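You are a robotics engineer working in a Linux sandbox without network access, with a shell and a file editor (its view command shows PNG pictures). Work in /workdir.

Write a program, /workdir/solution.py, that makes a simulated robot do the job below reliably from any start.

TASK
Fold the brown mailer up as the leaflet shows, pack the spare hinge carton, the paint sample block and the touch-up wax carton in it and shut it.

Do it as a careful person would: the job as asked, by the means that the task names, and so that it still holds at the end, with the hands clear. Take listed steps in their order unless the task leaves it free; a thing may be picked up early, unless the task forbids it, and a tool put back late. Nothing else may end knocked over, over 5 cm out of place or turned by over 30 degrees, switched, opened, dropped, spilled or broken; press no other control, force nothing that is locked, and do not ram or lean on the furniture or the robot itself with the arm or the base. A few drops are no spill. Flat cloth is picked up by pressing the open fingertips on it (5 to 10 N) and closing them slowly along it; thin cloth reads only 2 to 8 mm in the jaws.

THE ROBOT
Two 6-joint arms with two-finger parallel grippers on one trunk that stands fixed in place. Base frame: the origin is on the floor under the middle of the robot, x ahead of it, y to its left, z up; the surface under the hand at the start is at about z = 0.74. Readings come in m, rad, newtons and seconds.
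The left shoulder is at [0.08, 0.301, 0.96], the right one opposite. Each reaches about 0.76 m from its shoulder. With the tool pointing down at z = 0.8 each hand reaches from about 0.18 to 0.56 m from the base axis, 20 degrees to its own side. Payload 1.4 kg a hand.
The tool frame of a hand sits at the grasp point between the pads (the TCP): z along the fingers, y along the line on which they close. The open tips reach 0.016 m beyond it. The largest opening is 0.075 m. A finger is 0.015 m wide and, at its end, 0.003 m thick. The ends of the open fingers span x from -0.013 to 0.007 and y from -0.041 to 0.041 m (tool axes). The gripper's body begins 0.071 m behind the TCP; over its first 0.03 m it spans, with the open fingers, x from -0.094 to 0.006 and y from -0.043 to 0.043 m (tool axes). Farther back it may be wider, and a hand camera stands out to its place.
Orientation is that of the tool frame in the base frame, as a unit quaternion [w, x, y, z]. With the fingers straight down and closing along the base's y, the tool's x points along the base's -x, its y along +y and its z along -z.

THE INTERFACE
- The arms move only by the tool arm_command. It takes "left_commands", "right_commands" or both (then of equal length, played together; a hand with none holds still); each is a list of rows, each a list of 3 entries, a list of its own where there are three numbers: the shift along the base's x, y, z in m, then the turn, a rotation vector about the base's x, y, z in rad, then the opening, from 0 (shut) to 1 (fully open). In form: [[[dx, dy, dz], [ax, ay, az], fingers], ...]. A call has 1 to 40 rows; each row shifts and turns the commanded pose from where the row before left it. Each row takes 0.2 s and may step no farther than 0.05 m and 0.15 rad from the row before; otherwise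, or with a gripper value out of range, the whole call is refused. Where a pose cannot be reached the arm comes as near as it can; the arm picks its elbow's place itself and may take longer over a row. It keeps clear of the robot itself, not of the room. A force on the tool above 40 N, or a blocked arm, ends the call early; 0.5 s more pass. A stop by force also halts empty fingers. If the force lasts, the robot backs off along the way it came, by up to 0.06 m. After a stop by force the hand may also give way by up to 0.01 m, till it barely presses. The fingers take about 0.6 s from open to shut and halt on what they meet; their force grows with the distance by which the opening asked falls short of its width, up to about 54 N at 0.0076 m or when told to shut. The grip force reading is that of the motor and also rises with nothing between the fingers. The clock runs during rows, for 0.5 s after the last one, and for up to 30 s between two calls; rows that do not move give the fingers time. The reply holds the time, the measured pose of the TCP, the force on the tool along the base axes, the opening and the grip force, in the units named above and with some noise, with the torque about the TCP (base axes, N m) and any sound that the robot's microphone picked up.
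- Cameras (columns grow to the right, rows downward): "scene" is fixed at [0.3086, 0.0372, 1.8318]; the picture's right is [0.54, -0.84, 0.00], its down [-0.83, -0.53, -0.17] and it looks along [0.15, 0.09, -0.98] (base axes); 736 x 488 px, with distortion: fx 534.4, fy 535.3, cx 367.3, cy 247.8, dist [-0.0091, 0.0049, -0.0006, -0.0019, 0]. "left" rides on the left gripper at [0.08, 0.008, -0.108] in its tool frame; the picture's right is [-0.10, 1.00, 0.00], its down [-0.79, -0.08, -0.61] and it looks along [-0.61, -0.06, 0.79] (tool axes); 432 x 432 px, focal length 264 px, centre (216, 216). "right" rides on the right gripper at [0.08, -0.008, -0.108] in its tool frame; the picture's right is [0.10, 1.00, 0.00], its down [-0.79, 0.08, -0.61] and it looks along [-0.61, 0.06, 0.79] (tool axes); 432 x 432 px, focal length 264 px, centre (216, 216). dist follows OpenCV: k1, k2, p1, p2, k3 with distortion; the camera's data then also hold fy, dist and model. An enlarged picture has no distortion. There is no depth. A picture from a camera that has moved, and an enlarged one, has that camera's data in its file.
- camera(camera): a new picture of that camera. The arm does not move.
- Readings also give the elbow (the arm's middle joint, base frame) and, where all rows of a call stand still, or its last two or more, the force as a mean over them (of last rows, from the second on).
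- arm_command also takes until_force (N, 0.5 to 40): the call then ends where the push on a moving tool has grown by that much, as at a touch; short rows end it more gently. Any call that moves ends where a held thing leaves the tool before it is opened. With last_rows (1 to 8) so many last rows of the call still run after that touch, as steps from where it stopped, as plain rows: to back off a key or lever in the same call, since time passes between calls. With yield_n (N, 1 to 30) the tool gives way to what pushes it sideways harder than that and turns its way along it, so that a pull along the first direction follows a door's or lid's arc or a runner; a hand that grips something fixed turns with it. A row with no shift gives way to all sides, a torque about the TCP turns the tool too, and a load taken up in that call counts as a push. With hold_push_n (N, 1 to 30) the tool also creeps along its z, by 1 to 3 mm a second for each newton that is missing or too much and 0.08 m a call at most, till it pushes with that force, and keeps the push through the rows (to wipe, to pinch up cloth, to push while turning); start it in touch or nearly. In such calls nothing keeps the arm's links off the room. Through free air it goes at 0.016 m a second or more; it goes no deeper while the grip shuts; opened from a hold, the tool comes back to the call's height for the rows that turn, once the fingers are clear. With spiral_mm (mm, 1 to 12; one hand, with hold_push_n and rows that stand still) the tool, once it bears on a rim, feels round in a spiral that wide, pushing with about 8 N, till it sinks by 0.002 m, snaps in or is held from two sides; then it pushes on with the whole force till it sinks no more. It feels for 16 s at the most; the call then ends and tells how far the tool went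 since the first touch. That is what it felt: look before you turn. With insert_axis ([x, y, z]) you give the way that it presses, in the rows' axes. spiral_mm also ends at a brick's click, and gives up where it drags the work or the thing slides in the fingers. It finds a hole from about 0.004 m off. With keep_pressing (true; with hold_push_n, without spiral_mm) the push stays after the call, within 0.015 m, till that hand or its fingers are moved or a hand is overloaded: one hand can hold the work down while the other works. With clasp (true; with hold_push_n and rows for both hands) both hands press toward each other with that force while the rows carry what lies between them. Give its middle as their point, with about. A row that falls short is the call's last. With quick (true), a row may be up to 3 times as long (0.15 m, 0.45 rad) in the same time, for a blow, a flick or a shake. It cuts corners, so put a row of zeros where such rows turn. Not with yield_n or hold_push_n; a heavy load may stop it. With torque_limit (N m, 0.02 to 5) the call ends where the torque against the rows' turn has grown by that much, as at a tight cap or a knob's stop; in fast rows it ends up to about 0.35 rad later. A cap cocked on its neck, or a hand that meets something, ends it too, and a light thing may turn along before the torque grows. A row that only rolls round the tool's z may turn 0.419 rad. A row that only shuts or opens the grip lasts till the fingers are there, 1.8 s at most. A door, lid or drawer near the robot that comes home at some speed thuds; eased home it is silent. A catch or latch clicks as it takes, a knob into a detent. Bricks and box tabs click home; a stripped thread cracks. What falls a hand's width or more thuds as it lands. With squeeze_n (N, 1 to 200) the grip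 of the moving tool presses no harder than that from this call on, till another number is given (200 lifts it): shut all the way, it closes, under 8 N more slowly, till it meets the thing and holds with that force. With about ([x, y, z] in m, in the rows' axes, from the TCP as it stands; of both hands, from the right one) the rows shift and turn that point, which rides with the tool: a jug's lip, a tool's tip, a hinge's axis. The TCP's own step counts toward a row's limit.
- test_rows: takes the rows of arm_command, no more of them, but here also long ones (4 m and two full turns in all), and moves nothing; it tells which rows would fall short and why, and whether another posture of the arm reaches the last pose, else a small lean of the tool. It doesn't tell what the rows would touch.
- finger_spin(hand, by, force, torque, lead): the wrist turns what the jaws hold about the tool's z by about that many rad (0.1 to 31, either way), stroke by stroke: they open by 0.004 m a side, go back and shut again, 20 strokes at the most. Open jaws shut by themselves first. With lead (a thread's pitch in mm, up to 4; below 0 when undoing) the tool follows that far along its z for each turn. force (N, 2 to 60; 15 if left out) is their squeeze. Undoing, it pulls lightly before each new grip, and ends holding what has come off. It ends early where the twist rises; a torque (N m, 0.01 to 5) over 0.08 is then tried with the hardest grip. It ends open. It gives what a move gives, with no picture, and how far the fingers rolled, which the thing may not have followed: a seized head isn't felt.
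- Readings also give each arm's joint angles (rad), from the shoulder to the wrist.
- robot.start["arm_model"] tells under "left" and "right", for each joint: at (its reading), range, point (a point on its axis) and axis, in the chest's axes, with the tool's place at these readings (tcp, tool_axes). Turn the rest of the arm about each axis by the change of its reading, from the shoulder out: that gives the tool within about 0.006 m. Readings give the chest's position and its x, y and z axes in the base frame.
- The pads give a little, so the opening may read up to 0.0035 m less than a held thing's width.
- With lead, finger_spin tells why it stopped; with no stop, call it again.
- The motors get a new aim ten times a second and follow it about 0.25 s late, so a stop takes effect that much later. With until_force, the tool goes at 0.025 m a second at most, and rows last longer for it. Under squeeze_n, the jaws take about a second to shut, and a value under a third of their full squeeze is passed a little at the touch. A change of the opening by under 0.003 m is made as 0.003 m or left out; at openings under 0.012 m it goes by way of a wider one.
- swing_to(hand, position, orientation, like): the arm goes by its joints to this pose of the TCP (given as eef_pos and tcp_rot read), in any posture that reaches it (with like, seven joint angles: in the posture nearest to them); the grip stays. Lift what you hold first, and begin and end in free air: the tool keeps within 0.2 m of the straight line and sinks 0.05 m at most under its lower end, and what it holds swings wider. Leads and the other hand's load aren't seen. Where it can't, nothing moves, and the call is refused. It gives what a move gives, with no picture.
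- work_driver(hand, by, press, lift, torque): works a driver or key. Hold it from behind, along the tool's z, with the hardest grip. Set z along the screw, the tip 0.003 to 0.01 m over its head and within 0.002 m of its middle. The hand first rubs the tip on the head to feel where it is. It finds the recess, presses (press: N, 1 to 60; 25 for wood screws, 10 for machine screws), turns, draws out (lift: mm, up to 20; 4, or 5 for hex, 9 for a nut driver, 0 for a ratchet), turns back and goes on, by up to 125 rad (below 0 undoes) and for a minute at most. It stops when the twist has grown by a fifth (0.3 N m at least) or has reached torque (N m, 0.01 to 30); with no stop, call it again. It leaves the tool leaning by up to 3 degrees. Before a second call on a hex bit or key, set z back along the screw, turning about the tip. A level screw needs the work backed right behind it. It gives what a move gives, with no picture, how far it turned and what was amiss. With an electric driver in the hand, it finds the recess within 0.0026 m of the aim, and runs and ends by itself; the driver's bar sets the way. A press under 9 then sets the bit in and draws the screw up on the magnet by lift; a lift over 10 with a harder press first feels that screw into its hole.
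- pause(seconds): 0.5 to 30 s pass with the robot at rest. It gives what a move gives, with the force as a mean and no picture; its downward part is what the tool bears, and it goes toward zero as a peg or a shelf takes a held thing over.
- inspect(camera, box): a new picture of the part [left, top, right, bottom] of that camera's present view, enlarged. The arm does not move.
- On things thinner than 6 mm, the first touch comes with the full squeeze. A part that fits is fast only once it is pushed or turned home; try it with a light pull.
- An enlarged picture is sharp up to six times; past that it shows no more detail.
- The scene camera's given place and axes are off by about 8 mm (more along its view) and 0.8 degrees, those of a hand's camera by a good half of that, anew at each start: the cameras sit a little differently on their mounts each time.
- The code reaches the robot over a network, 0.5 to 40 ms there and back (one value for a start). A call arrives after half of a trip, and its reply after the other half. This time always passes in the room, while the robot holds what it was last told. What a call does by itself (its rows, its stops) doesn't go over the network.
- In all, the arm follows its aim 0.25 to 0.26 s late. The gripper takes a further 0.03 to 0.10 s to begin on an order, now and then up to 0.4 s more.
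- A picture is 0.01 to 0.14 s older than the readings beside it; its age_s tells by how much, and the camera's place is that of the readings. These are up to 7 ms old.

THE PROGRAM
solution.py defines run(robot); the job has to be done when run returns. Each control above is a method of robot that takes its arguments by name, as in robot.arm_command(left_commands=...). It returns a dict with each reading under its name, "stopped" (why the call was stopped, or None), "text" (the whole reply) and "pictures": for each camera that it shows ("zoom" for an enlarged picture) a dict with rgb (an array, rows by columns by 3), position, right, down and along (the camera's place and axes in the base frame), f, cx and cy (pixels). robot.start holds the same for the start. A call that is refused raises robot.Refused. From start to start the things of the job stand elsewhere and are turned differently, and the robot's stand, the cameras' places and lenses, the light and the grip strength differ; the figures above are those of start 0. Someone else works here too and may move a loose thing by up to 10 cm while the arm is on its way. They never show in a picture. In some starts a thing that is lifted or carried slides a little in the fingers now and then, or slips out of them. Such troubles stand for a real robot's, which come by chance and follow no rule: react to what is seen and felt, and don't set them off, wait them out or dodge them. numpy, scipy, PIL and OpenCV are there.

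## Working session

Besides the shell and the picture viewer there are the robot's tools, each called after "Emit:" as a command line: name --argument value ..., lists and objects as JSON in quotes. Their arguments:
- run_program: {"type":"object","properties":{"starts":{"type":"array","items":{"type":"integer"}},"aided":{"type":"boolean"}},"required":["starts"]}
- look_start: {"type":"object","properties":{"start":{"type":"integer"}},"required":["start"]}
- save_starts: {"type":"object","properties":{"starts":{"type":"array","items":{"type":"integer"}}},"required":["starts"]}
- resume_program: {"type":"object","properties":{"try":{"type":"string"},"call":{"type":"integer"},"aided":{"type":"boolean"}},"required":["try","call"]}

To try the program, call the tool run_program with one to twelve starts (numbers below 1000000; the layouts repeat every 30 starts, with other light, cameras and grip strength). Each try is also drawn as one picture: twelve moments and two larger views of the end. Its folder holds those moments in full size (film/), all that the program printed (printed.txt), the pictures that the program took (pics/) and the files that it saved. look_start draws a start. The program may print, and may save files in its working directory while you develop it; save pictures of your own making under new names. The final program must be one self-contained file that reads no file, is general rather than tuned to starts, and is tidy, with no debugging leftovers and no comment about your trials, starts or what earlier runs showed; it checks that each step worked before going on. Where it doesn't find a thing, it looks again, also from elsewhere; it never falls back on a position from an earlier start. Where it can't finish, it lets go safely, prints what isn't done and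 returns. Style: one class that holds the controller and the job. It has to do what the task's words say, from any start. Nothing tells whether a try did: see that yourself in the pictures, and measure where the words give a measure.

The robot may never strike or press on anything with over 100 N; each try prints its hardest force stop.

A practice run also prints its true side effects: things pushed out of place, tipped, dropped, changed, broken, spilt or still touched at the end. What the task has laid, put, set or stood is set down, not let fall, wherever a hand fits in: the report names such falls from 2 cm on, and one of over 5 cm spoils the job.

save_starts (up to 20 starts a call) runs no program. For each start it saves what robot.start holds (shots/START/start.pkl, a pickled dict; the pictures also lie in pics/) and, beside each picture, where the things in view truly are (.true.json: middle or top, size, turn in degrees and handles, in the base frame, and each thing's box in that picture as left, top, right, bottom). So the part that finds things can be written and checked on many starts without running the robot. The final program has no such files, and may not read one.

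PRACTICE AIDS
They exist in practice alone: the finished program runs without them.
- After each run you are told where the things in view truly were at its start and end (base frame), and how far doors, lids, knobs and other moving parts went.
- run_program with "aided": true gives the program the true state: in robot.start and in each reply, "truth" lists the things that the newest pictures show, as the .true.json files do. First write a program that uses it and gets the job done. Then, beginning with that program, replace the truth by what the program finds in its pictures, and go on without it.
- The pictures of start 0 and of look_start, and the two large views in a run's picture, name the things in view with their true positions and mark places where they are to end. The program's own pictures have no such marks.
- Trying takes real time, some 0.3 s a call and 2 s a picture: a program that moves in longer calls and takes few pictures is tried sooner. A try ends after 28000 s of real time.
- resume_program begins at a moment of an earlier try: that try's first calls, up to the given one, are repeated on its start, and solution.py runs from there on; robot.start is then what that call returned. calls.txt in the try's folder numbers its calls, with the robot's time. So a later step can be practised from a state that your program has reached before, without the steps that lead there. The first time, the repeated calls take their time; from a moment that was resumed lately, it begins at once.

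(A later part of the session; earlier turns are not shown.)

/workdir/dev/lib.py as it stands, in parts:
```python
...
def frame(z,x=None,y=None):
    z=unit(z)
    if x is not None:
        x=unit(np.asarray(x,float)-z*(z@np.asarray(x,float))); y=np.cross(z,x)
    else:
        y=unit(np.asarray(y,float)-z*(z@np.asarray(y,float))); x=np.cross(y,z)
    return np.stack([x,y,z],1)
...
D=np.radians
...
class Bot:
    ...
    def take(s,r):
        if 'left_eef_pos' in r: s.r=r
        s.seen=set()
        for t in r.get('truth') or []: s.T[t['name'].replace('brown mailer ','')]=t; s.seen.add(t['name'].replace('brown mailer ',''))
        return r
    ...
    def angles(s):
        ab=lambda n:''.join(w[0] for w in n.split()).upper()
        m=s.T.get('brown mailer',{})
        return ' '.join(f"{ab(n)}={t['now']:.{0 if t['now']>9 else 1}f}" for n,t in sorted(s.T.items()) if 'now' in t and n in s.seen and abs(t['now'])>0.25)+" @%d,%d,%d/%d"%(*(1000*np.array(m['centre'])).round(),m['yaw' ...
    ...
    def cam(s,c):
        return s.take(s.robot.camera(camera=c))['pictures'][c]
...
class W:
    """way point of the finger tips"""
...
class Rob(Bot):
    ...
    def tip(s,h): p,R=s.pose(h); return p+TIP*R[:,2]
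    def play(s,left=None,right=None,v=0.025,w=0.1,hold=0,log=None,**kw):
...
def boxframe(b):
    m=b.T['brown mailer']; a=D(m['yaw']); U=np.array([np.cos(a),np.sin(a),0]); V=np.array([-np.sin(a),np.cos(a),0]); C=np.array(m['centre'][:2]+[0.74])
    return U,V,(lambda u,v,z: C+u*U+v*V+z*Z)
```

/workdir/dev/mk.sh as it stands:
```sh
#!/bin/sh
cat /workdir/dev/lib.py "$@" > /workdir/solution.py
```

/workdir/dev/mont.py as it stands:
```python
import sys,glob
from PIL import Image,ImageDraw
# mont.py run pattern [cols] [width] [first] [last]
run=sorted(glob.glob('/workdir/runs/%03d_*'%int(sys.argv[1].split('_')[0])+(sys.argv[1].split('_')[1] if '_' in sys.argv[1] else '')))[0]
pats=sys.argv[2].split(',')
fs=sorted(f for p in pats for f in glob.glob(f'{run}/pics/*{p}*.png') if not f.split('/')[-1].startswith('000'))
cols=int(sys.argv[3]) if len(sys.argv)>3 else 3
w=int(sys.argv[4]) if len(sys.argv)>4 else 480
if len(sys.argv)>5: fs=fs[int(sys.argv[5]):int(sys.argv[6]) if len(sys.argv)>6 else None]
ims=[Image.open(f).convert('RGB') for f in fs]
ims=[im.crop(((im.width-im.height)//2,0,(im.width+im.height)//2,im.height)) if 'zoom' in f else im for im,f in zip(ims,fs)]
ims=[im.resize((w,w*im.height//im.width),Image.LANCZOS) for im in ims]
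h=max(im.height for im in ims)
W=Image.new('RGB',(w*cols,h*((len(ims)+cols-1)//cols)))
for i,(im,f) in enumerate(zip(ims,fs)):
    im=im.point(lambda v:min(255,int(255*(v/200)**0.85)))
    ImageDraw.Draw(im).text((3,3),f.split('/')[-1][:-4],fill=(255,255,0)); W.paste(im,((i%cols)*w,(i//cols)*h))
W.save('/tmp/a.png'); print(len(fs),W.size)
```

View /tmp/a.png

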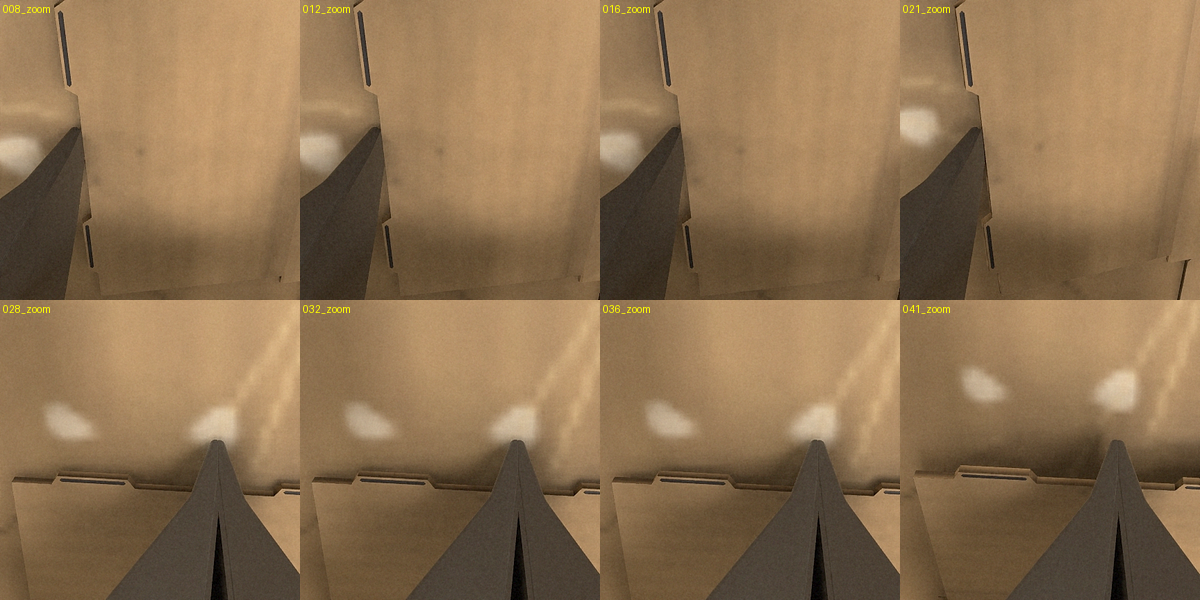

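```bash
cd /workdir
cat > dev/e6.py <<'EOF'
def main(robot):
    b=Rob(robot)
    U,V,P=boxframe(b)
    hz=lambda: b.cam('right')
    RL=frame(-Z+0.6*U,x=-U)
    b.play(left=W(P(-0.07,0.02,0.04),RL,1),right=W(P(0.12,-0.15,0.1)))
    b.play(left=[W(P(-0.07,0.02,0.003)),W(F=-16*Z,n=3)],v=0.01)
    R=frame(-Z+0.2*V-0.3*U,y=-V-0.2*Z); dy=0.0375; f=3
    Q=lambda v,z: P(0.04,v,z)-dy*R[:,1]
    b.play(right=W(Q(-0.14,0.04),R,1))
    b.play(right=[W(Q(-0.138,0.0)),W(F=-3*Z,n=3)],v=0.01,hold=3,log='dn')
    z0=(b.tip('right')+dy*R[:,1])[2]-0.74
    b.play(right=[W(Q(-0.126,z0),F=-2*Z+2*V,n=4),W(F=f*V-2*Z,n=3)],v=0.005,hold=3,log='in'); hz()
    arc=lambda th,r: Q(-0.0615-r*np.cos(D(th)),z0+r*np.sin(D(th)))
    for th,r,f in ((5,0.065,3),(10,0.065,3),(20,0.065,2.5),(35,0.062,1.5)):
        b.play(right=W(arc(th,r),F=f*V),v=0.003,hold=2,log='th%d'%th)
    hz()
    for th in (45,70,90,110,130,150):
        b.play(right=[W(arc(t,0.05)) for t in np.linspace(th-25,th,4)],v=0.008,hold=3,log='to%d'%th)
        if th in(90,150): hz()
        b.play(right=[W(arc(t,0.05)) for t in np.linspace(th-10,max(15,th-70),5)],v=0.02,log=' off')
        b.take(robot.pause(seconds=3)); print('   ',b.angles())
    b.take(robot.pause(seconds=20)); print('   ',b.angles())
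    hz()
EOF
dev/mk.sh dev/e6.py
```

```text
(no output)
```

Emit:
run_program --starts '[0]' --aided true

```text
start 0: the program ran to its end; ended at 90 s after 33 calls; force stops 0; side effects: spares is still touched; picture: runs/018_start0/film.png
truly, at the start (base frame, m): brown mailer middle [0.43, 0.126, 0.741], turned -92.0 degrees; spare hinge carton middle [0.588, 0.294, 0.75], turned 22.0 degrees; brown mailer inside top [0.434, 0.126, 0.743], turned -92.0 degrees; paint sample block middle [0.302, 0.42, 0.748], turned -84.0 degrees; touch-up wax carton middle [0.298, -0.154, 0.749], turned -122.0 degrees; brown mailer right front ear middle [0.332, 0.002, 0.741], turned to -0.0 degrees (shut 90.0, open 0.0); brown mailer front wall middle [0.336, 0.13, 0.741], turned to 0.0 degrees (shut 90.0, open 0.0); brown mailer right outer wall middle [0.424, -0.01, 0.741], turned to 0.0 degrees (shut 90.0, open 0.0); brown mailer right wall top middle [0.423, -0.045, 0.741], turned to 0.0 degrees (shut 90.0, open 0.0); brown mailer right inner wall middle [0.422, -0.081, 0.741], turned to 0.0 degrees (shut 90.0, open 0.0); brown mailer left front ear middle [0.342, 0.257, 0.741], turned to -0.0 degrees (shut 90.0, open 0.0); brown mailer left wall top middle [0.436, 0.298, 0.741], turned to 0.0 degrees (shut 90.0, open 0.0); brown mailer left inner wall middle [0.438, 0.333, 0.741], turned to 0.0 degrees (shut 90.0, open 0.0); brown mailer left outer wall middle [0.435, 0.262, 0.741], turned to 0.0 degrees (shut 90.0, open 0.0); brown mailer right back ear middle [0.517, -0.005, 0.741], turned to 0.0 degrees (shut 90.0, open 0.0); brown mailer back wall middle [0.524, 0.123, 0.741], turned to -0.0 degrees (shut 90.0, open 0.0)
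truly, at the end (base frame, m): brown mailer middle [0.432, 0.125, 0.742], turned -92.0 degrees; spare hinge carton middle [0.588, 0.294, 0.75], turned 22.0 degrees; brown mailer inside top [0.436, 0.125, 0.743], turned -92.0 degrees; paint sample block middle [0.302, 0.42, 0.748], turned -84.0 degrees; touch-up wax carton middle [0.298, -0.154, 0.749], turned -122.0 degrees; brown mailer left outer wall middle [0.435, 0.261, 0.742], turned to 0.0 degrees (shut 90.0, open 0.0); brown mailer left wall top middle [0.436, 0.297, 0.742], turned to -0.0 degrees (shut 90.0, open 0.0); brown mailer left back ear middle [0.528, 0.25, 0.741], turned to 0.0 degrees (shut 90.0, open 0.0); brown mailer front wall middle [0.338, 0.128, 0.742], turned to 1.1 degrees (shut 90.0, open 0.0); brown mailer right front ear middle [0.335, 0.0, 0.742], turned to -0.0 degrees (shut 90.0, open 0.0); brown mailer right outer wall middle [0.428, -0.011, 0.742], turned to -0.0 degrees (shut 90.0, open 0.0); brown mailer left front ear middle [0.342, 0.255, 0.742], turned to 0.0 degrees (shut 90.0, open 0.0); brown mailer back wall middle [0.526, 0.122, 0.741], turned to 0.0 degrees (shut 90.0, open 0.0); brown mailer left inner wall middle [0.437, 0.332, 0.742], turned to -0.0 degrees (shut 90.0, open 0.0); brown mailer right wall top middle [0.427, -0.047, 0.742], turned to -0.0 degrees (shut 90.0, open 0.0); brown mailer right back ear middle [0.521, -0.005, 0.742], turned to 0.0 degrees (shut 90.0, open 0.0)
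truly, parts that move: brown mailer right front ear turns from 90 (shut) to 0 (open) degrees: -0 at the start, -0 to -0 on the way, -0 at the end; brown mailer front wall turns from 90 (shut) to 0 (open) degrees: 0 at the start, 0 to 1.1 on the way, 1.1 at the end; brown mailer right outer wall turns from 90 (shut) to 0 (open) degrees: 0 at the start, 0 to 0 on the way, -0 at the end; brown mailer right wall top turns from 90 (shut) to 0 (open) degrees: 0 at the start, 0 to 0 on the way, -0 at the end; brown mailer right inner wall turns from 90 (shut) to 0 (open) degrees: 0 at the start, 0 to 0 on the way, -0 at the end; brown mailer left front ear turns from 90 (shut) to 0 (open) degrees: -0 at the start, -0 to -0 on the way, 0 at the end; brown mailer left wall top turns from 90 (shut) to 0 (open) degrees: 0 at the start, 0 to 0 on the way, -0 at the end; brown mailer left inner wall turns from 90 (shut) to 0 (open) degrees: 0 at the start, 0 to 0 on the way, -0 at the end
dn r: e[-3 -3  4] F[-1  0 10]  @430,126,742/-92
in r: e[-7 -4  0] F[-6 -4  4]  @430,126,742/-92
th5 r: e[ 3 -6 -3] F[-3 -2 -2]  @431,126,742/-92
th10 r: e[ 3 -6 -7] F[-2 -1 -3] FW=0.7 @431,126,742/-92
th20 r: e[13  0  1] F[-1  0 -2] FW=1.1 @431,125,742/-91
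th35 r: e[ 8  0 -2] F[-1  0 -2] FW=1.1 @431,125,742/-92
to45 r: e[ 0 -2  2] F[-2 -2 -1] FW=1.1 @431,125,742/-92
 off r: e[ 0 -3  1] F[1 0 1] FW=1.1 @431,125,742/-92
    FW=1.1 @431,125,742/-92
to70 r: e[0 0 0] F[-4 -4  0] FW=1.1 @431,125,742/-92
 off r: e[-2 -3 -2] F[1 0 1] FW=1.1 @431,125,742/-92
    FW=1.1 @431,125,742/-92
to90 r: e[-1 -1  0] F[-4 -4  0] FW=1.1 @431,125,742/-92
 off r: e[-4 -5 -3] F[1 0 1] FW=1.1 @431,125,742/-92
    FW=1.1 @431,125,742/-92
to110 r: e[-1 -2  0] F[-4 -4  0] FW=1.1 @431,125,742/-92
 off r: e[-5 -6 -7] F[ 4  4 -2] FW=1.1 @431,125,742/-92
    FW=1.1 @431,125,742/-92
to130 r: e[ 0 -1 -1] F[-5 -4  0] FW=1.1 @431,125,742/-92
 off r: e[-4 -4 -9] F[ 3  4 -1] FW=1.1 @431,125,742/-92
    FW=1.1 @431,125,742/-92
to150 r: e[ 0 -1  1] F[-4 -4  0] FW=1.1 @431,125,742/-92
 off r: e[-4 -3 -9] F[ 3  4 -1] FW=1.1 @431,125,742/-92
    FW=1.1 @431,125,742/-92
    FW=1.1 @432,125,742/-92
```

```bash
cd /workdir; python3 dev/mont.py 18 right,zoom 5 300
```

```text
5 (1500, 300)
```

View /tmp/a.png

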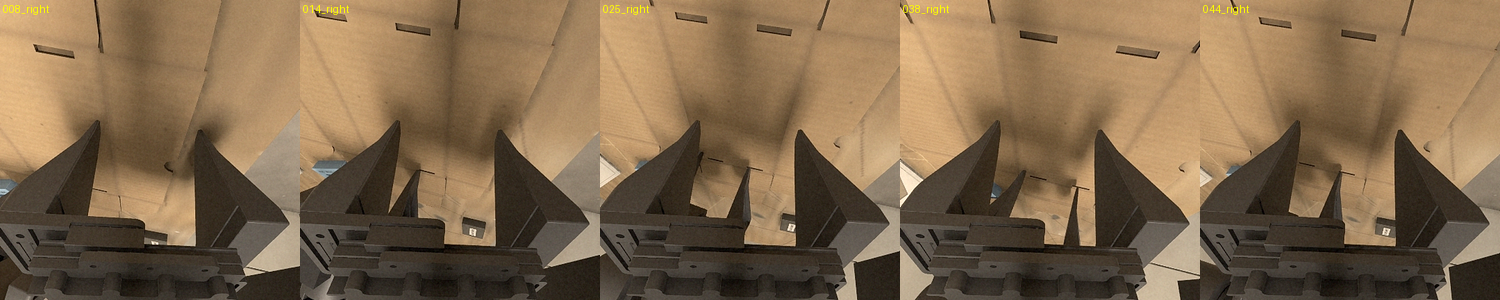

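```bash
cd /workdir; cat > dev/e6.py <<'EOF'
def main(robot):
    b=Rob(robot)
    U,V,P=boxframe(b)
    hz=lambda: b.cam('left')
    RL=frame(-Z+0.5*U,x=-U)
    b.play(left=W(P(-0.03,0.0,0.04),RL,1),right=W(P(0.26,0,0.1)))
    b.play(left=[W(P(-0.03,0.0,0.003)),W(F=-14*Z,n=3)],v=0.01)
    Rr=lambda a: frame(-Z*np.cos(D(a))-U*np.sin(D(a)),x=U); f=5
    Q=lambda u,z: P(u,0,z)
    b.play(right=W(Q(0.255,0.04),Rr(0),0))
    b.play(right=[W(Q(0.255,0.0)),W(F=-3*Z,n=3)],v=0.01,hold=3)
    z0=b.tip('right')[2]-0.74
    b.play(right=[W(Q(0.238,z0),F=-2.5*Z-3*U,n=4),W(F=-f*U-2.5*Z,n=3)],v=0.005)
    b.play(right=[W(Q(0.238,z0),F=-f*U,n=2),W(Q(0.238,z0+0.025),F=-f*U)],v=0.002,hold=3,log='z25')
    for u,z,a in ((0.232,0.04,15),(0.22,0.05,30),(0.2,0.05,45),(0.18,0.045,48),(0.16,0.04,48),(0.14,0.04,48),(0.12,0.045,48),(0.105,0.05,48)):
        b.play(right=W(Q(u,z),Rr(a),F=-U*max(0,(u-0.2)*60)),v=0.004,hold=3,log='u%d'%(u*1000))
        if u in (0.2,0.105): hz()
    for u in (0.105,0.085,0.07):
        b.play(right=W(Q(u,0.05)),v=0.01,hold=3,log='to%d'%(u*1000))
        b.play(right=W(Q(0.18,0.02)),v=0.02,log=' off')
        b.take(robot.pause(seconds=3)); print('   ',b.angles())
    b.take(robot.pause(seconds=20)); print('   ',b.angles())
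    hz()
EOF
dev/mk.sh dev/e6.py
```

```text
(no output)
```

Emit:
run_program --starts '[0]' --aided true

```text
start 0: the program ran to its end; ended at 80 s after 27 calls; force stops 0; side effects: spares is still touched; picture: runs/019_start0/film.png
truly, at the start (base frame, m): brown mailer middle [0.43, 0.126, 0.741], turned -92.0 degrees; spare hinge carton middle [0.588, 0.294, 0.75], turned 22.0 degrees; brown mailer inside top [0.434, 0.126, 0.743], turned -92.0 degrees; paint sample block middle [0.302, 0.42, 0.748], turned -84.0 degrees; touch-up wax carton middle [0.298, -0.154, 0.749], turned -122.0 degrees; brown mailer right front ear middle [0.332, 0.002, 0.741], turned to -0.0 degrees (shut 90.0, open 0.0); brown mailer front wall middle [0.336, 0.13, 0.741], turned to 0.0 degrees (shut 90.0, open 0.0); brown mailer right outer wall middle [0.424, -0.01, 0.741], turned to 0.0 degrees (shut 90.0, open 0.0); brown mailer right wall top middle [0.423, -0.045, 0.741], turned to 0.0 degrees (shut 90.0, open 0.0); brown mailer right inner wall middle [0.422, -0.081, 0.741], turned to 0.0 degrees (shut 90.0, open 0.0); brown mailer left front ear middle [0.342, 0.257, 0.741], turned to -0.0 degrees (shut 90.0, open 0.0); brown mailer left wall top middle [0.436, 0.298, 0.741], turned to 0.0 degrees (shut 90.0, open 0.0); brown mailer left inner wall middle [0.438, 0.333, 0.741], turned to 0.0 degrees (shut 90.0, open 0.0); brown mailer left outer wall middle [0.435, 0.262, 0.741], turned to 0.0 degrees (shut 90.0, open 0.0); brown mailer right back ear middle [0.517, -0.005, 0.741], turned to 0.0 degrees (shut 90.0, open 0.0); brown mailer back wall middle [0.524, 0.123, 0.741], turned to -0.0 degrees (shut 90.0, open 0.0)
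truly, at the end (base frame, m): brown mailer middle [0.43, 0.126, 0.741], turned -92.0 degrees; spare hinge carton middle [0.588, 0.294, 0.75], turned 22.0 degrees; brown mailer inside top [0.434, 0.126, 0.743], turned -92.0 degrees; paint sample block middle [0.302, 0.42, 0.748], turned -84.0 degrees; touch-up wax carton middle [0.298, -0.154, 0.749], turned -122.0 degrees; brown mailer right inner wall middle [0.422, -0.081, 0.743], turned to 1.1 degrees (shut 90.0, open 0.0); brown mailer right wall top middle [0.423, -0.046, 0.742], turned to 0.9 degrees (shut 90.0, open 0.0); brown mailer right outer wall middle [0.425, -0.01, 0.741], turned to -0.0 degrees (shut 90.0, open 0.0); brown mailer left outer wall middle [0.435, 0.262, 0.741], turned to 0.0 degrees (shut 90.0, open 0.0); brown mailer front wall middle [0.336, 0.13, 0.742], turned to -0.0 degrees (shut 90.0, open 0.0); brown mailer back wall middle [0.524, 0.122, 0.741], turned to 0.0 degrees (shut 90.0, open 0.0); brown mailer right front ear middle [0.332, 0.002, 0.742], turned to -0.0 degrees (shut 90.0, open 0.0); brown mailer left front ear middle [0.342, 0.257, 0.741], turned to 0.0 degrees (shut 90.0, open 0.0); brown mailer right back ear middle [0.518, -0.005, 0.742], turned to 0.0 degrees (shut 90.0, open 0.0); brown mailer left back ear middle [0.528, 0.25, 0.741], turned to 0.0 degrees (shut 90.0, open 0.0); brown mailer left inner wall middle [0.438, 0.333, 0.742], turned to -0.0 degrees (shut 90.0, open 0.0)
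truly, parts that move: brown mailer right front ear turns from 90 (shut) to 0 (open) degrees: -0 at the start, -0 to -0 on the way, -0 at the end; brown mailer front wall turns from 90 (shut) to 0 (open) degrees: 0 at the start, 0 to 0 on the way, -0 at the end; brown mailer right outer wall turns from 90 (shut) to 0 (open) degrees: 0 at the start, 0 to 0 on the way, -0 at the end; brown mailer right wall top turns from 90 (shut) to 0 (open) degrees: 0 at the start, 0 to 1 on the way, 0.9 at the end; brown mailer right inner wall turns from 90 (shut) to 0 (open) degrees: 0 at the start, 0 to 1.1 on the way, 1.1 at the end; brown mailer left front ear turns from 90 (shut) to 0 (open) degrees: -0 at the start, -0 to -0 on the way, 0 at the end; brown mailer left wall top turns from 90 (shut) to 0 (open) degrees: 0 at the start, 0 to 0 on the way, -0 at the end; brown mailer left inner wall turns from 90 (shut) to 0 (open) degrees: 0 at the start, 0 to 0 on the way, -0 at the end
z25 r: e[ 5 26  0] F[ 0  0 -2] RIW=1.1 RWT=1.0 @430,126,741/-92
u232 r: e[ 1  9 -2] F[ 4  2 -1] RIW=1.1 RWT=1.0 @430,126,741/-92
u220 r: e[-1  4 -1] F[ 3  2 -1] RIW=1.1 RWT=1.0 @430,126,741/-92
u200 r: e[-2 -2 -3] F[1 0 1] RIW=1.1 RWT=1.0 @430,126,741/-92
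u180 r: e[-4 -4 -3] F[ 0 -1  2] RIW=1.1 RWT=1.0 @430,126,741/-92
u160 r: e[-1 -1  1] F[-3 -2  1] RIW=1.1 RWT=1.0 @430,126,741/-92
u140 r: e[-2 -1  0] F[-3 -2  2] RIW=1.1 RWT=0.9 @430,126,741/-92
u120 r: e[-2 -2  0] F[-3 -2  1] RIW=1.1 RWT=0.9 @430,126,741/-92
u105 r: e[-1 -1  0] F[-4 -2  1] RIW=1.1 RWT=0.9 @430,126,741/-92
to105 r: e[-1 -1  0] F[-3 -2  1] RIW=1.1 RWT=0.9 @430,126,741/-92
 off r: e[-2 -4 -5] F[1 1 0] RIW=1.1 RWT=0.9 @430,126,741/-92
    RIW=1.1 RWT=0.9 @430,126,741/-92
to85 r: e[-1  0  0] F[-3 -3  1] RIW=1.1 RWT=0.9 @430,126,741/-92
 off r: e[-5 -5 -7] F[ 2  1 -2] RIW=1.1 RWT=0.9 @430,126,741/-92
    RIW=1.1 RWT=0.9 @430,126,741/-92
to70 r: e[-1  0  0] F[-4 -3  1] RIW=1.1 RWT=0.9 @430,126,741/-92
 off r: e[-3 -2 -6] F[ 3  0 -3] RIW=1.1 RWT=0.9 @430,126,741/-92
    RIW=1.1 RWT=0.9 @430,126,741/-92
    RIW=1.1 RWT=0.9 @430,126,741/-92
```

```bash
cd /workdir; python3 dev/mont.py 19 left,zoom 5 300
```

```text
3 (1500, 300)
```

View /tmp/a.png

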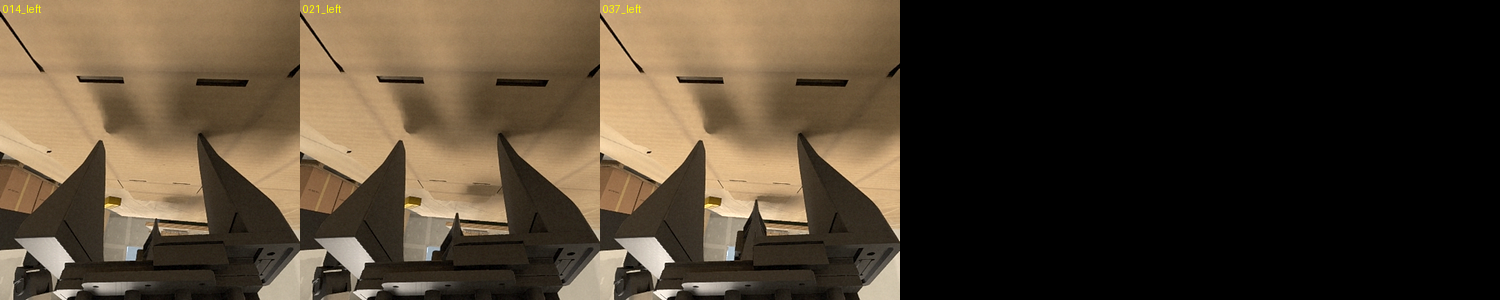

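```bash
cd /workdir; ls; ls dev runs; cat dev/lib.py
```

```text
dev
pics
runs
shots
solution.py
start0
dev:
e1.py
e2.py
e3.py
e4.py
e5.py
e6.py
lib.py
mk.sh
mont.py
plot.py
util.py

runs:
003_start0
004_start0
005_start0
006_start0
007_start0
008_start0
009_start0
009_start1
010_start0
011_start0
012_start0
013_start0
014_start0
015_start0
016_start0
017_start0
018_start0
019_start0
import numpy as np, cv2, json, pickle, math
from scipy.spatial.transform import Rotation as Rot
np.set_printoptions(precision=4,suppress=True,linewidth=200)
def rv(v): return Rot.from_rotvec(v).as_matrix()
def lg(R): return Rot.from_matrix(R).as_rotvec()
def qm(q): return Rot.from_quat([q[1],q[2],q[3],q[0]]).as_matrix()
def unit(v):
    v=np.asarray(v,float); return v/np.linalg.norm(v)
def frame(z,x=None,y=None):
    z=unit(z)
    if x is not None:
        x=unit(np.asarray(x,float)-z*(z@np.asarray(x,float))); y=np.cross(z,x)
    else:
        y=unit(np.asarray(y,float)-z*(z@np.asarray(y,float))); x=np.cross(y,z)
    return np.stack([x,y,z],1)
DOWN=frame([0,0,-1],x=[-1,0,0])
D=np.radians
class Halt(Exception): pass
class Arm:
    def __init__(s,m,chest=(0,0,0.96)):
        s.idx=[0,1,3,4,5,6]
        s.at=np.array(m['at'])[s.idx]; s.rng=np.array(m['range'])[s.idx]
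        s.pt=np.array(m['point'])[s.idx]+chest; s.ax=np.array([unit(a) for a in np.array(m['axis'])[s.idx]])
        s.tcp=np.array(m['tcp'])+chest; s.R=Rot.from_matrix(np.array(m['tool_axes']).T).as_matrix()
    def fk(s,q):
        R=np.eye(3); t=np.zeros(3); P=[];A=[]
        for i in range(6):
            p=R@s.pt[i]+t; a=R@s.ax[i]; P.append(p);A.append(a)
            Q=cv2.Rodrigues(a*(q[i]-s.at[i]))[0]; R=Q@R; t=Q@(t-p)+p
        return R@s.tcp+t,R@s.R,np.array(P),np.array(A)
    def ik(s,p,R,q=None,n=60):
        q=np.array(s.at if q is None else q,float)
        for _ in range(n):
            p0,R0,P,A=s.fk(q); e=np.r_[p-p0,0.2*cv2.Rodrigues(R@R0.T)[0].ravel()]
            if np.linalg.norm(e)<1e-4: break
            J=np.r_[np.cross(A,p0-P).T,0.2*A.T]
            d=np.linalg.solve(J.T@J+1e-4*np.eye(6),J.T@e); d*=min(1,0.4/np.abs(d).max())
            q=np.clip(q+d,s.rng[:,0],s.rng[:,1])
        return q,np.linalg.norm(e)
class Bot:
    def __init__(s,robot):
        s.robot=robot; s.r=robot.start; s.T={}; s.take(robot.start)
        s.cmd={h:s.pose(h) for h in('left','right')}
        s.g={h:min(1,s.r[h+'_gripper_width']/0.075) for h in('left','right')}
    def take(s,r):
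        if 'left_eef_pos' in r: s.r=r
        s.seen=set()
        for t in r.get('truth') or []: s.T[t['name'].replace('brown mailer ','')]=t; s.seen.add(t['name'].replace('brown mailer ',''))
        return r
    def pose(s,h): return np.array(s.r[h+'_eef_pos']),qm(s.r[h+'_tcp_rot'])
    def force(s,h): return np.array(s.r.get(h+'_mean force',s.r[h+'_wrist_force']))
    def angles(s):
        ab=lambda n:''.join(w[0] for w in n.split()).upper()
        m=s.T.get('brown mailer',{})
        return ' '.join(f"{ab(n)}={t['now']:.{0 if t['now']>9 else 1}f}" for n,t in sorted(s.T.items()) if 'now' in t and n in s.seen and abs(t['now'])>0.25)+" @%d,%d,%d/%d"%(*(1000*np.array(m['centre'])).round(),m['yaw'])+(f" t{m['tilt']}" if m['tilt'] else '')
    def go(s,left=None,right=None,v=0.03,w=0.12,hold=0,log=None,**kw):
        """each path: list of (pos,R,grip), None keeps"""
        paths={h:p if isinstance(p,list) else [p] for h,p in(('left',left),('right',right)) if p is not None}
        n=max(len(p) for p in paths.values()); rows={h:[] for h in paths}
        for i in range(n):
            seg={}
            for h,p in paths.items():
                a,b,g=p[i] if i<len(p) else (None,None,None)
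                p0,R0=s.cmd[h]; a=p0 if a is None else np.array(a,float); b=R0 if b is None else b
                seg[h]=(a-p0,lg(b@R0.T),s.g[h] if g is None else g); s.cmd[h]=(a,b); s.g[h]=seg[h][2]
            k=max(1,max(math.ceil(max(np.linalg.norm(d)/v,np.linalg.norm(r)/w)-1e-6) for d,r,g in seg.values()))
            for h,(d,r,g) in seg.items(): rows[h]+=[[(np.round(d*(j+1)/k,4)-np.round(d*j/k,4)).tolist(),(np.round(r*(j+1)/k,4)-np.round(r*j/k,4)).tolist(),float(g)] for j in range(k)]
        for h in rows: rows[h]+=[[[0,0,0],[0,0,0],float(s.g[h])]]*hold
        N=len(next(iter(rows.values())))
        for i in range(0,N,40):
            r=s.take(s.robot.arm_command(**{h+'_commands':x[i:i+40] for h,x in rows.items()},**kw))
            odd={k:x for k,x in r.items() if isinstance(x,str) and k not in('text','stopped')}
            if odd: print('NOTE',odd)
            if r['stopped'] or any('reach' in k for k in odd):
                print('STOP',r['stopped'])
                if 'until_force' not in kw: raise Halt()
                for h in rows: s.cmd[h]=s.pose(h)
                break
        if log is not None:
            print(log,'t=%.1f'%r['time'],*[f"{h[0]}: p{s.pose(h)[0]} e{np.round(1000*(s.pose(h)[0]-s.cmd[h][0]),1)} a{np.round(np.degrees(lg(s.pose(h)[1]@s.cmd[h][1].T)),1)} F{s.force(h)} w{r[h+'_gripper_width']}" for h in rows],s.angles() if s.T else '')
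        return r
    def cam(s,c):
        return s.take(s.robot.camera(camera=c))['pictures'][c]
    def zoom(s,X,half=0.15,c='scene',pic=None):
        p=pic or s.__dict__.get('scene') or s.cam('scene')
        if c=='scene': s.scene=p
        d=np.array(X)-p['position']; z=d@p['along']; u=p['cx']+p['f']*(d@p['right'])/z; v=p['cy']+p['f']*(d@p['down'])/z; k=p['f']*half/z
        H,W=p['rgb'].shape[:2]
        return s.take(s.robot.inspect(camera=c,box=[int(max(0,u-k)),int(max(0,v-k)),int(min(W,u+k)),int(min(H,v+k))]))['pictures']['zoom']
KP=np.array([80,80,80,10,10,10.]); DB=np.array([0.006,0.02,0.016,0.013,0.011,0.010])
Z=np.array([0,0,1.]); TIP=0.016
class W:
    """way point of the finger tips"""
    def __init__(s,p=None,R=None,g=None,F=(0,0,0),n=None): s.p,s.R,s.g,s.F,s.n=p,R,g,np.array(F,float),n
class Rob(Bot):
    def __init__(s,robot):
        super().__init__(robot); s.A={h:Arm(robot.start['arm_model'][h]) for h in('left','right')}
        s.q={h:s.joints(h) for h in s.A}; s.fr={h:np.zeros(6) for h in s.A}
        s.goal={h:W(s.tip(h),s.pose(h)[1],s.g[h]) for h in s.A}; s.off={h:np.zeros(3) for h in s.A}
    def restore(s,path,key):
        d=pickle.load(open(path,'rb'))[key]; s.__dict__.update(d)
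        s.goal={h:W(*w) for h,w in s.goal.items()}
    def snap(s):
        import copy
        return copy.deepcopy({'q':s.q,'fr':s.fr,'cmd':s.cmd,'g':s.g,'off':s.off,'goal':{h:(w.p,w.R,w.g,w.F) for h,w in s.goal.items()}})
    def joints(s,h): return np.array(s.r[h+'_joint angles'])[s.A[h].idx]
    def tip(s,h): p,R=s.pose(h); return p+TIP*R[:,2]
    def play(s,left=None,right=None,v=0.025,w=0.1,hold=0,log=None,**kw):
        paths={h:p if isinstance(p,list) else [p] for h,p in(('left',left),('right',right)) if p is not None}
        pts={h:[] for h in paths}
        for i in range(max(len(p) for p in paths.values())):
            seg={}; k=1
            for h,p in paths.items():
                a=s.goal[h]; b=p[i] if i<len(p) else a
                b=W(a.p if b.p is None else np.array(b.p,float),a.R if b.R is None else b.R,a.g if b.g is None else b.g,b.F,b.n if i<len(p) else None)
                seg[h]=(a,b,lg(b.R@a.R.T)); s.goal[h]=b
                k=max(k,b.n or math.ceil(max(np.linalg.norm(b.p-a.p)/v,np.linalg.norm(seg[h][2])/w)-1e-6))
            for h,(a,b,r) in seg.items():
                for t in np.arange(1,k+1)/k: pts[h].append((a.p+t*(b.p-a.p),rv(t*r)@a.R,b.g,a.F+t*(b.F-a.F)))
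        cm={}
        for h in pts:
            A=s.A[h]; cm[h]=[]; worst=0
            for p,R,g,F in pts[h]:
                p=p+s.off[h]
                q,e=A.ik(p-TIP*R[:,2],R,s.q[h]); worst=max(worst,e)
                s.fr[h]=np.clip(s.fr[h]+(q-s.q[h])/0.002,-1,1); s.q[h]=q
                _,_,P,Ax=A.fk(q)
                qc=np.clip(q+DB*s.fr[h]+(np.cross(Ax,p-P)@F)/KP,A.rng[:,0]+0.003,A.rng[:,1]-0.003)
                cm[h].append(A.fk(qc)[:2]+(g,))
            if worst>0.002: print('IK',h,worst,s.q[h])
        r=s.go(**cm,v=0.049,w=0.149,hold=hold,**kw)
        if log is not None:
            print(log,*[f"{h[0]}: e{np.round(1000*(s.tip(h)-s.goal[h].p-s.off[h])).astype(int)} F{s.force(h).round().astype(int)}"+(f" w{r[h+'_gripper_width']*1000:.1f}" if s.g[h]<0.3 and r[h+'_gripper_width']>0.001 else '') for h in pts],s.angles() if s.T else '')
        return r

def run(robot):
    try: main(robot)
    except Halt: print('halted')

def boxframe(b):
    m=b.T['brown mailer']; a=D(m['yaw']); U=np.array([np.cos(a),np.sin(a),0]); V=np.array([-np.sin(a),np.cos(a),0]); C=np.array(m['centre'][:2]+[0.74])
    return U,V,(lambda u,v,z: C+u*U+v*V+z*Z)
```

```bash
cd /workdir; cat dev/e6.py; cat dev/mont.py dev/util.py dev/mk.sh; cat shots/0/pics/*scene*.true.json | head -c 6000
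```

```text
def main(robot):
    b=Rob(robot)
    U,V,P=boxframe(b)
    hz=lambda: b.cam('left')
    RL=frame(-Z+0.5*U,x=-U)
    b.play(left=W(P(-0.03,0.0,0.04),RL,1),right=W(P(0.26,0,0.1)))
    b.play(left=[W(P(-0.03,0.0,0.003)),W(F=-14*Z,n=3)],v=0.01)
    Rr=lambda a: frame(-Z*np.cos(D(a))-U*np.sin(D(a)),x=U); f=5
    Q=lambda u,z: P(u,0,z)
    b.play(right=W(Q(0.255,0.04),Rr(0),0))
    b.play(right=[W(Q(0.255,0.0)),W(F=-3*Z,n=3)],v=0.01,hold=3)
    z0=b.tip('right')[2]-0.74
    b.play(right=[W(Q(0.238,z0),F=-2.5*Z-3*U,n=4),W(F=-f*U-2.5*Z,n=3)],v=0.005)
    b.play(right=[W(Q(0.238,z0),F=-f*U,n=2),W(Q(0.238,z0+0.025),F=-f*U)],v=0.002,hold=3,log='z25')
    for u,z,a in ((0.232,0.04,15),(0.22,0.05,30),(0.2,0.05,45),(0.18,0.045,48),(0.16,0.04,48),(0.14,0.04,48),(0.12,0.045,48),(0.105,0.05,48)):
        b.play(right=W(Q(u,z),Rr(a),F=-U*max(0,(u-0.2)*60)),v=0.004,hold=3,log='u%d'%(u*1000))
        if u in (0.2,0.105): hz()
    for u in (0.105,0.085,0.07):
        b.play(right=W(Q(u,0.05)),v=0.01,hold=3,log='to%d'%(u*1000))
        b.play(right=W(Q(0.18,0.02)),v=0.02,log=' off')
        b.take(robot.pause(seconds=3)); print('   ',b.angles())
    b.take(robot.pause(seconds=20)); print('   ',b.angles())
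    hz()
import sys,glob
from PIL import Image,ImageDraw
# mont.py run pattern [cols] [width] [first] [last]
run=sorted(glob.glob('/workdir/runs/%03d_*'%int(sys.argv[1].split('_')[0])+(sys.argv[1].split('_')[1] if '_' in sys.argv[1] else '')))[0]
pats=sys.argv[2].split(',')
fs=sorted(f for p in pats for f in glob.glob(f'{run}/pics/*{p}*.png') if not f.split('/')[-1].startswith('000'))
cols=int(sys.argv[3]) if len(sys.argv)>3 else 3
w=int(sys.argv[4]) if len(sys.argv)>4 else 480
if len(sys.argv)>5: fs=fs[int(sys.argv[5]):int(sys.argv[6]) if len(sys.argv)>6 else None]
ims=[Image.open(f).convert('RGB') for f in fs]
ims=[im.crop(((im.width-im.height)//2,0,(im.width+im.height)//2,im.height)) if 'zoom' in f else im for im,f in zip(ims,fs)]
ims=[im.resize((w,w*im.height//im.width),Image.LANCZOS) for im in ims]
h=max(im.height for im in ims)
W=Image.new('RGB',(w*cols,h*((len(ims)+cols-1)//cols)))
for i,(im,f) in enumerate(zip(ims,fs)):
    im=im.point(lambda v:min(255,int(255*(v/200)**0.85)))
    ImageDraw.Draw(im).text((3,3),f.split('/')[-1][:-4],fill=(255,255,0)); W.paste(im,((i%cols)*w,(i//cols)*h))
W.save('/tmp/a.png'); print(len(fs),W.size)
import json,numpy as np,cv2
from PIL import Image
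def loadpic(path):
    p=json.load(open(path[:-4]+'.json'))
    for k in ('position','right','down','along'): p[k]=np.array(p[k])
    p['rgb']=np.array(Image.open(path).convert('RGB'))
    return p
def project(p,X):
    d=np.asarray(X,float)-p['position']
    z=d@p['along']; x=d@p['right']/z; y=d@p['down']/z
    if 'dist' in p and p['dist'] is not None:
        k1,k2,p1,p2,k3=p['dist']; r2=x*x+y*y; g=1+k1*r2+k2*r2*r2+k3*r2**3
        x,y=x*g+2*p1*x*y+p2*(r2+2*x*x), y*g+p1*(r2+2*y*y)+2*p2*x*y
    return np.stack([p['cx']+p['f']*x,p['cy']+p.get('fy',p['f'])*y],-1)
#!/bin/sh
cat /workdir/dev/lib.py "$@" > /workdir/solution.py
{"time_s": 0.0, "things": [{"name": "brown mailer", "centre": [0.43, 0.126, 0.741], "size": [0.206, 0.123, 0.003], "yaw": -92.0, "tilt": 0, "foot_top_z": [0.74, 0.743], "box": [303, 231, 419, 317]}, {"name": "spare hinge carton", "centre": [0.588, 0.294, 0.75], "size": [0.085, 0.048, 0.02], "yaw": 22.0, "tilt": 0, "foot_top_z": [0.74, 0.76], "box": [319, 155, 348, 199]}, {"name": "brown mailer inside", "top": [0.434, 0.126, 0.743], "size": [0.162, 0.096], "yaw": -92.0}, {"name": "paint sample block", "centre": [0.302, 0.42, 0.748], "size": [0.08, 0.05, 0.016], "yaw": -84.0, "tilt": 0, "foot_top_z": [0.74, 0.756], "box": [184, 252, 231, 277]}, {"name": "touch-up wax carton", "centre": [0.298, -0.154, 0.749], "size": [0.08, 0.03, 0.018], "yaw": -122.0, "tilt": 0, "foot_top_z": [0.74, 0.758], "box": [434, 392, 462, 437]}, {"name": "brown mailer right front ear", "centre": [0.332, 0.002, 0.741], "handles": [[0.335, -0.02, 0.741]], "moves": "turns", "axis": [-1.0, 0.04, 0.0], "pivot": [0.331, 0.03, 0.741], "now": -0.0, "shut_open": [90.0, 0.0]}, {"name": "brown mailer front wall", "centre": [0.336, 0.13, 0.741], "moves": "turns", "axis": [0.04, 1.0, 0.0], "pivot":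 [0.368, 0.129, 0.741], "now": 0.0, "shut_open": [90.0, 0.0], "box": [286, 279, 369, 356]}, {"name": "brown mailer right outer wall", "centre": [0.424, -0.01, 0.741], "moves": "turns", "axis": [-1.0, 0.04, 0.0], "pivot": [0.426, 0.023, 0.741], "now": 0.0, "shut_open": [90.0, 0.0], "box": [397, 285, 446, 345]}, {"name": "brown mailer right wall top", "centre": [0.423, -0.045, 0.741], "moves": "turns", "axis": [-1.0, 0.04, 0.0], "pivot": [0.423, -0.042, 0.741], "now": 0.0, "shut_open": [90.0, 0.0], "box": [418, 305, 447, 349]}, {"name": "brown mailer right inner wall", "centre": [0.422, -0.081, 0.741], "handles": [[0.421, -0.105, 0.741]], "moves": "turns", "axis": [-1.0, 0.04, 0.0], "pivot": [0.423, -0.049, 0.741], "now": 0.0, "shut_open": [90.0, 0.0], "box": [420, 307, 473, 372]}, {"name": "brown mailer left front ear", "centre": [0.342, 0.257, 0.741], "handles": [[0.347, 0.279, 0.741]], "moves": "turns", "axis": [1.0, -0.04, 0.0], "pivot": [0.339, 0.23, 0.741], "now": -0.0, "shut_open": [90.0, 0.0], "box": [268, 266, 303, 304]}, {"name": "brown mailer left wall top", "centre": [0.436, 0.298, 0.741], "moves": "turns", "axis": [1.0, -0.04, 0.0], "pivot": [0.436, 0.294, 0.741], "now": 0.0, "shut_open": [90.0, 0.0], "box": [276, 213, 311, 259]}, {"name": "brown mailer left inner wall", "centre": [0.438, 0.333, 0.741], "handles": [[0.439, 0.357, 0.741]], "moves": "turns", "axis": [1.0, -0.04, 0.0], "pivot": [0.436, 0.301, 0.741], "now": 0.0, "shut_open": [90.0, 0.0], "box": [258, 197, 308, 258]}, {"name": "brown mailer left outer wall", "centre": [0.435, 0.262, 0.741], "moves": "turns", "axis": [1.0, -0.04, 0.0], "pivot": [0.434, 0.229, 0.741], "now": 0.0, "shut_open": [90.0, 0.0], "box": [276, 213, 337, 278]}, {"name": "brown mailer right back ear", "centre": [0.517, -0.005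, 0.741], "handles": [[0.513, -0.026, 0.741]], "moves": "turns", "axis": [-1.0, 0.04, 0.0], "pivot": [0.521, 0.023, 0.741], "now": 0.0, "shut_open": [90.0, 0.0], "box": [419, 260, 453, 299]}, {"name": "brown mailer back wall", "centre": [0.524, 0.123, 0.741], "moves": "turns", "axis": [-0.04, -1.0, 0.0], "pivot": [0.491, 0.124, 0.741], "now": -0.0, "shut_open": [90.0, 0.0], "box": [338, 206, 435, 285]}]}
```

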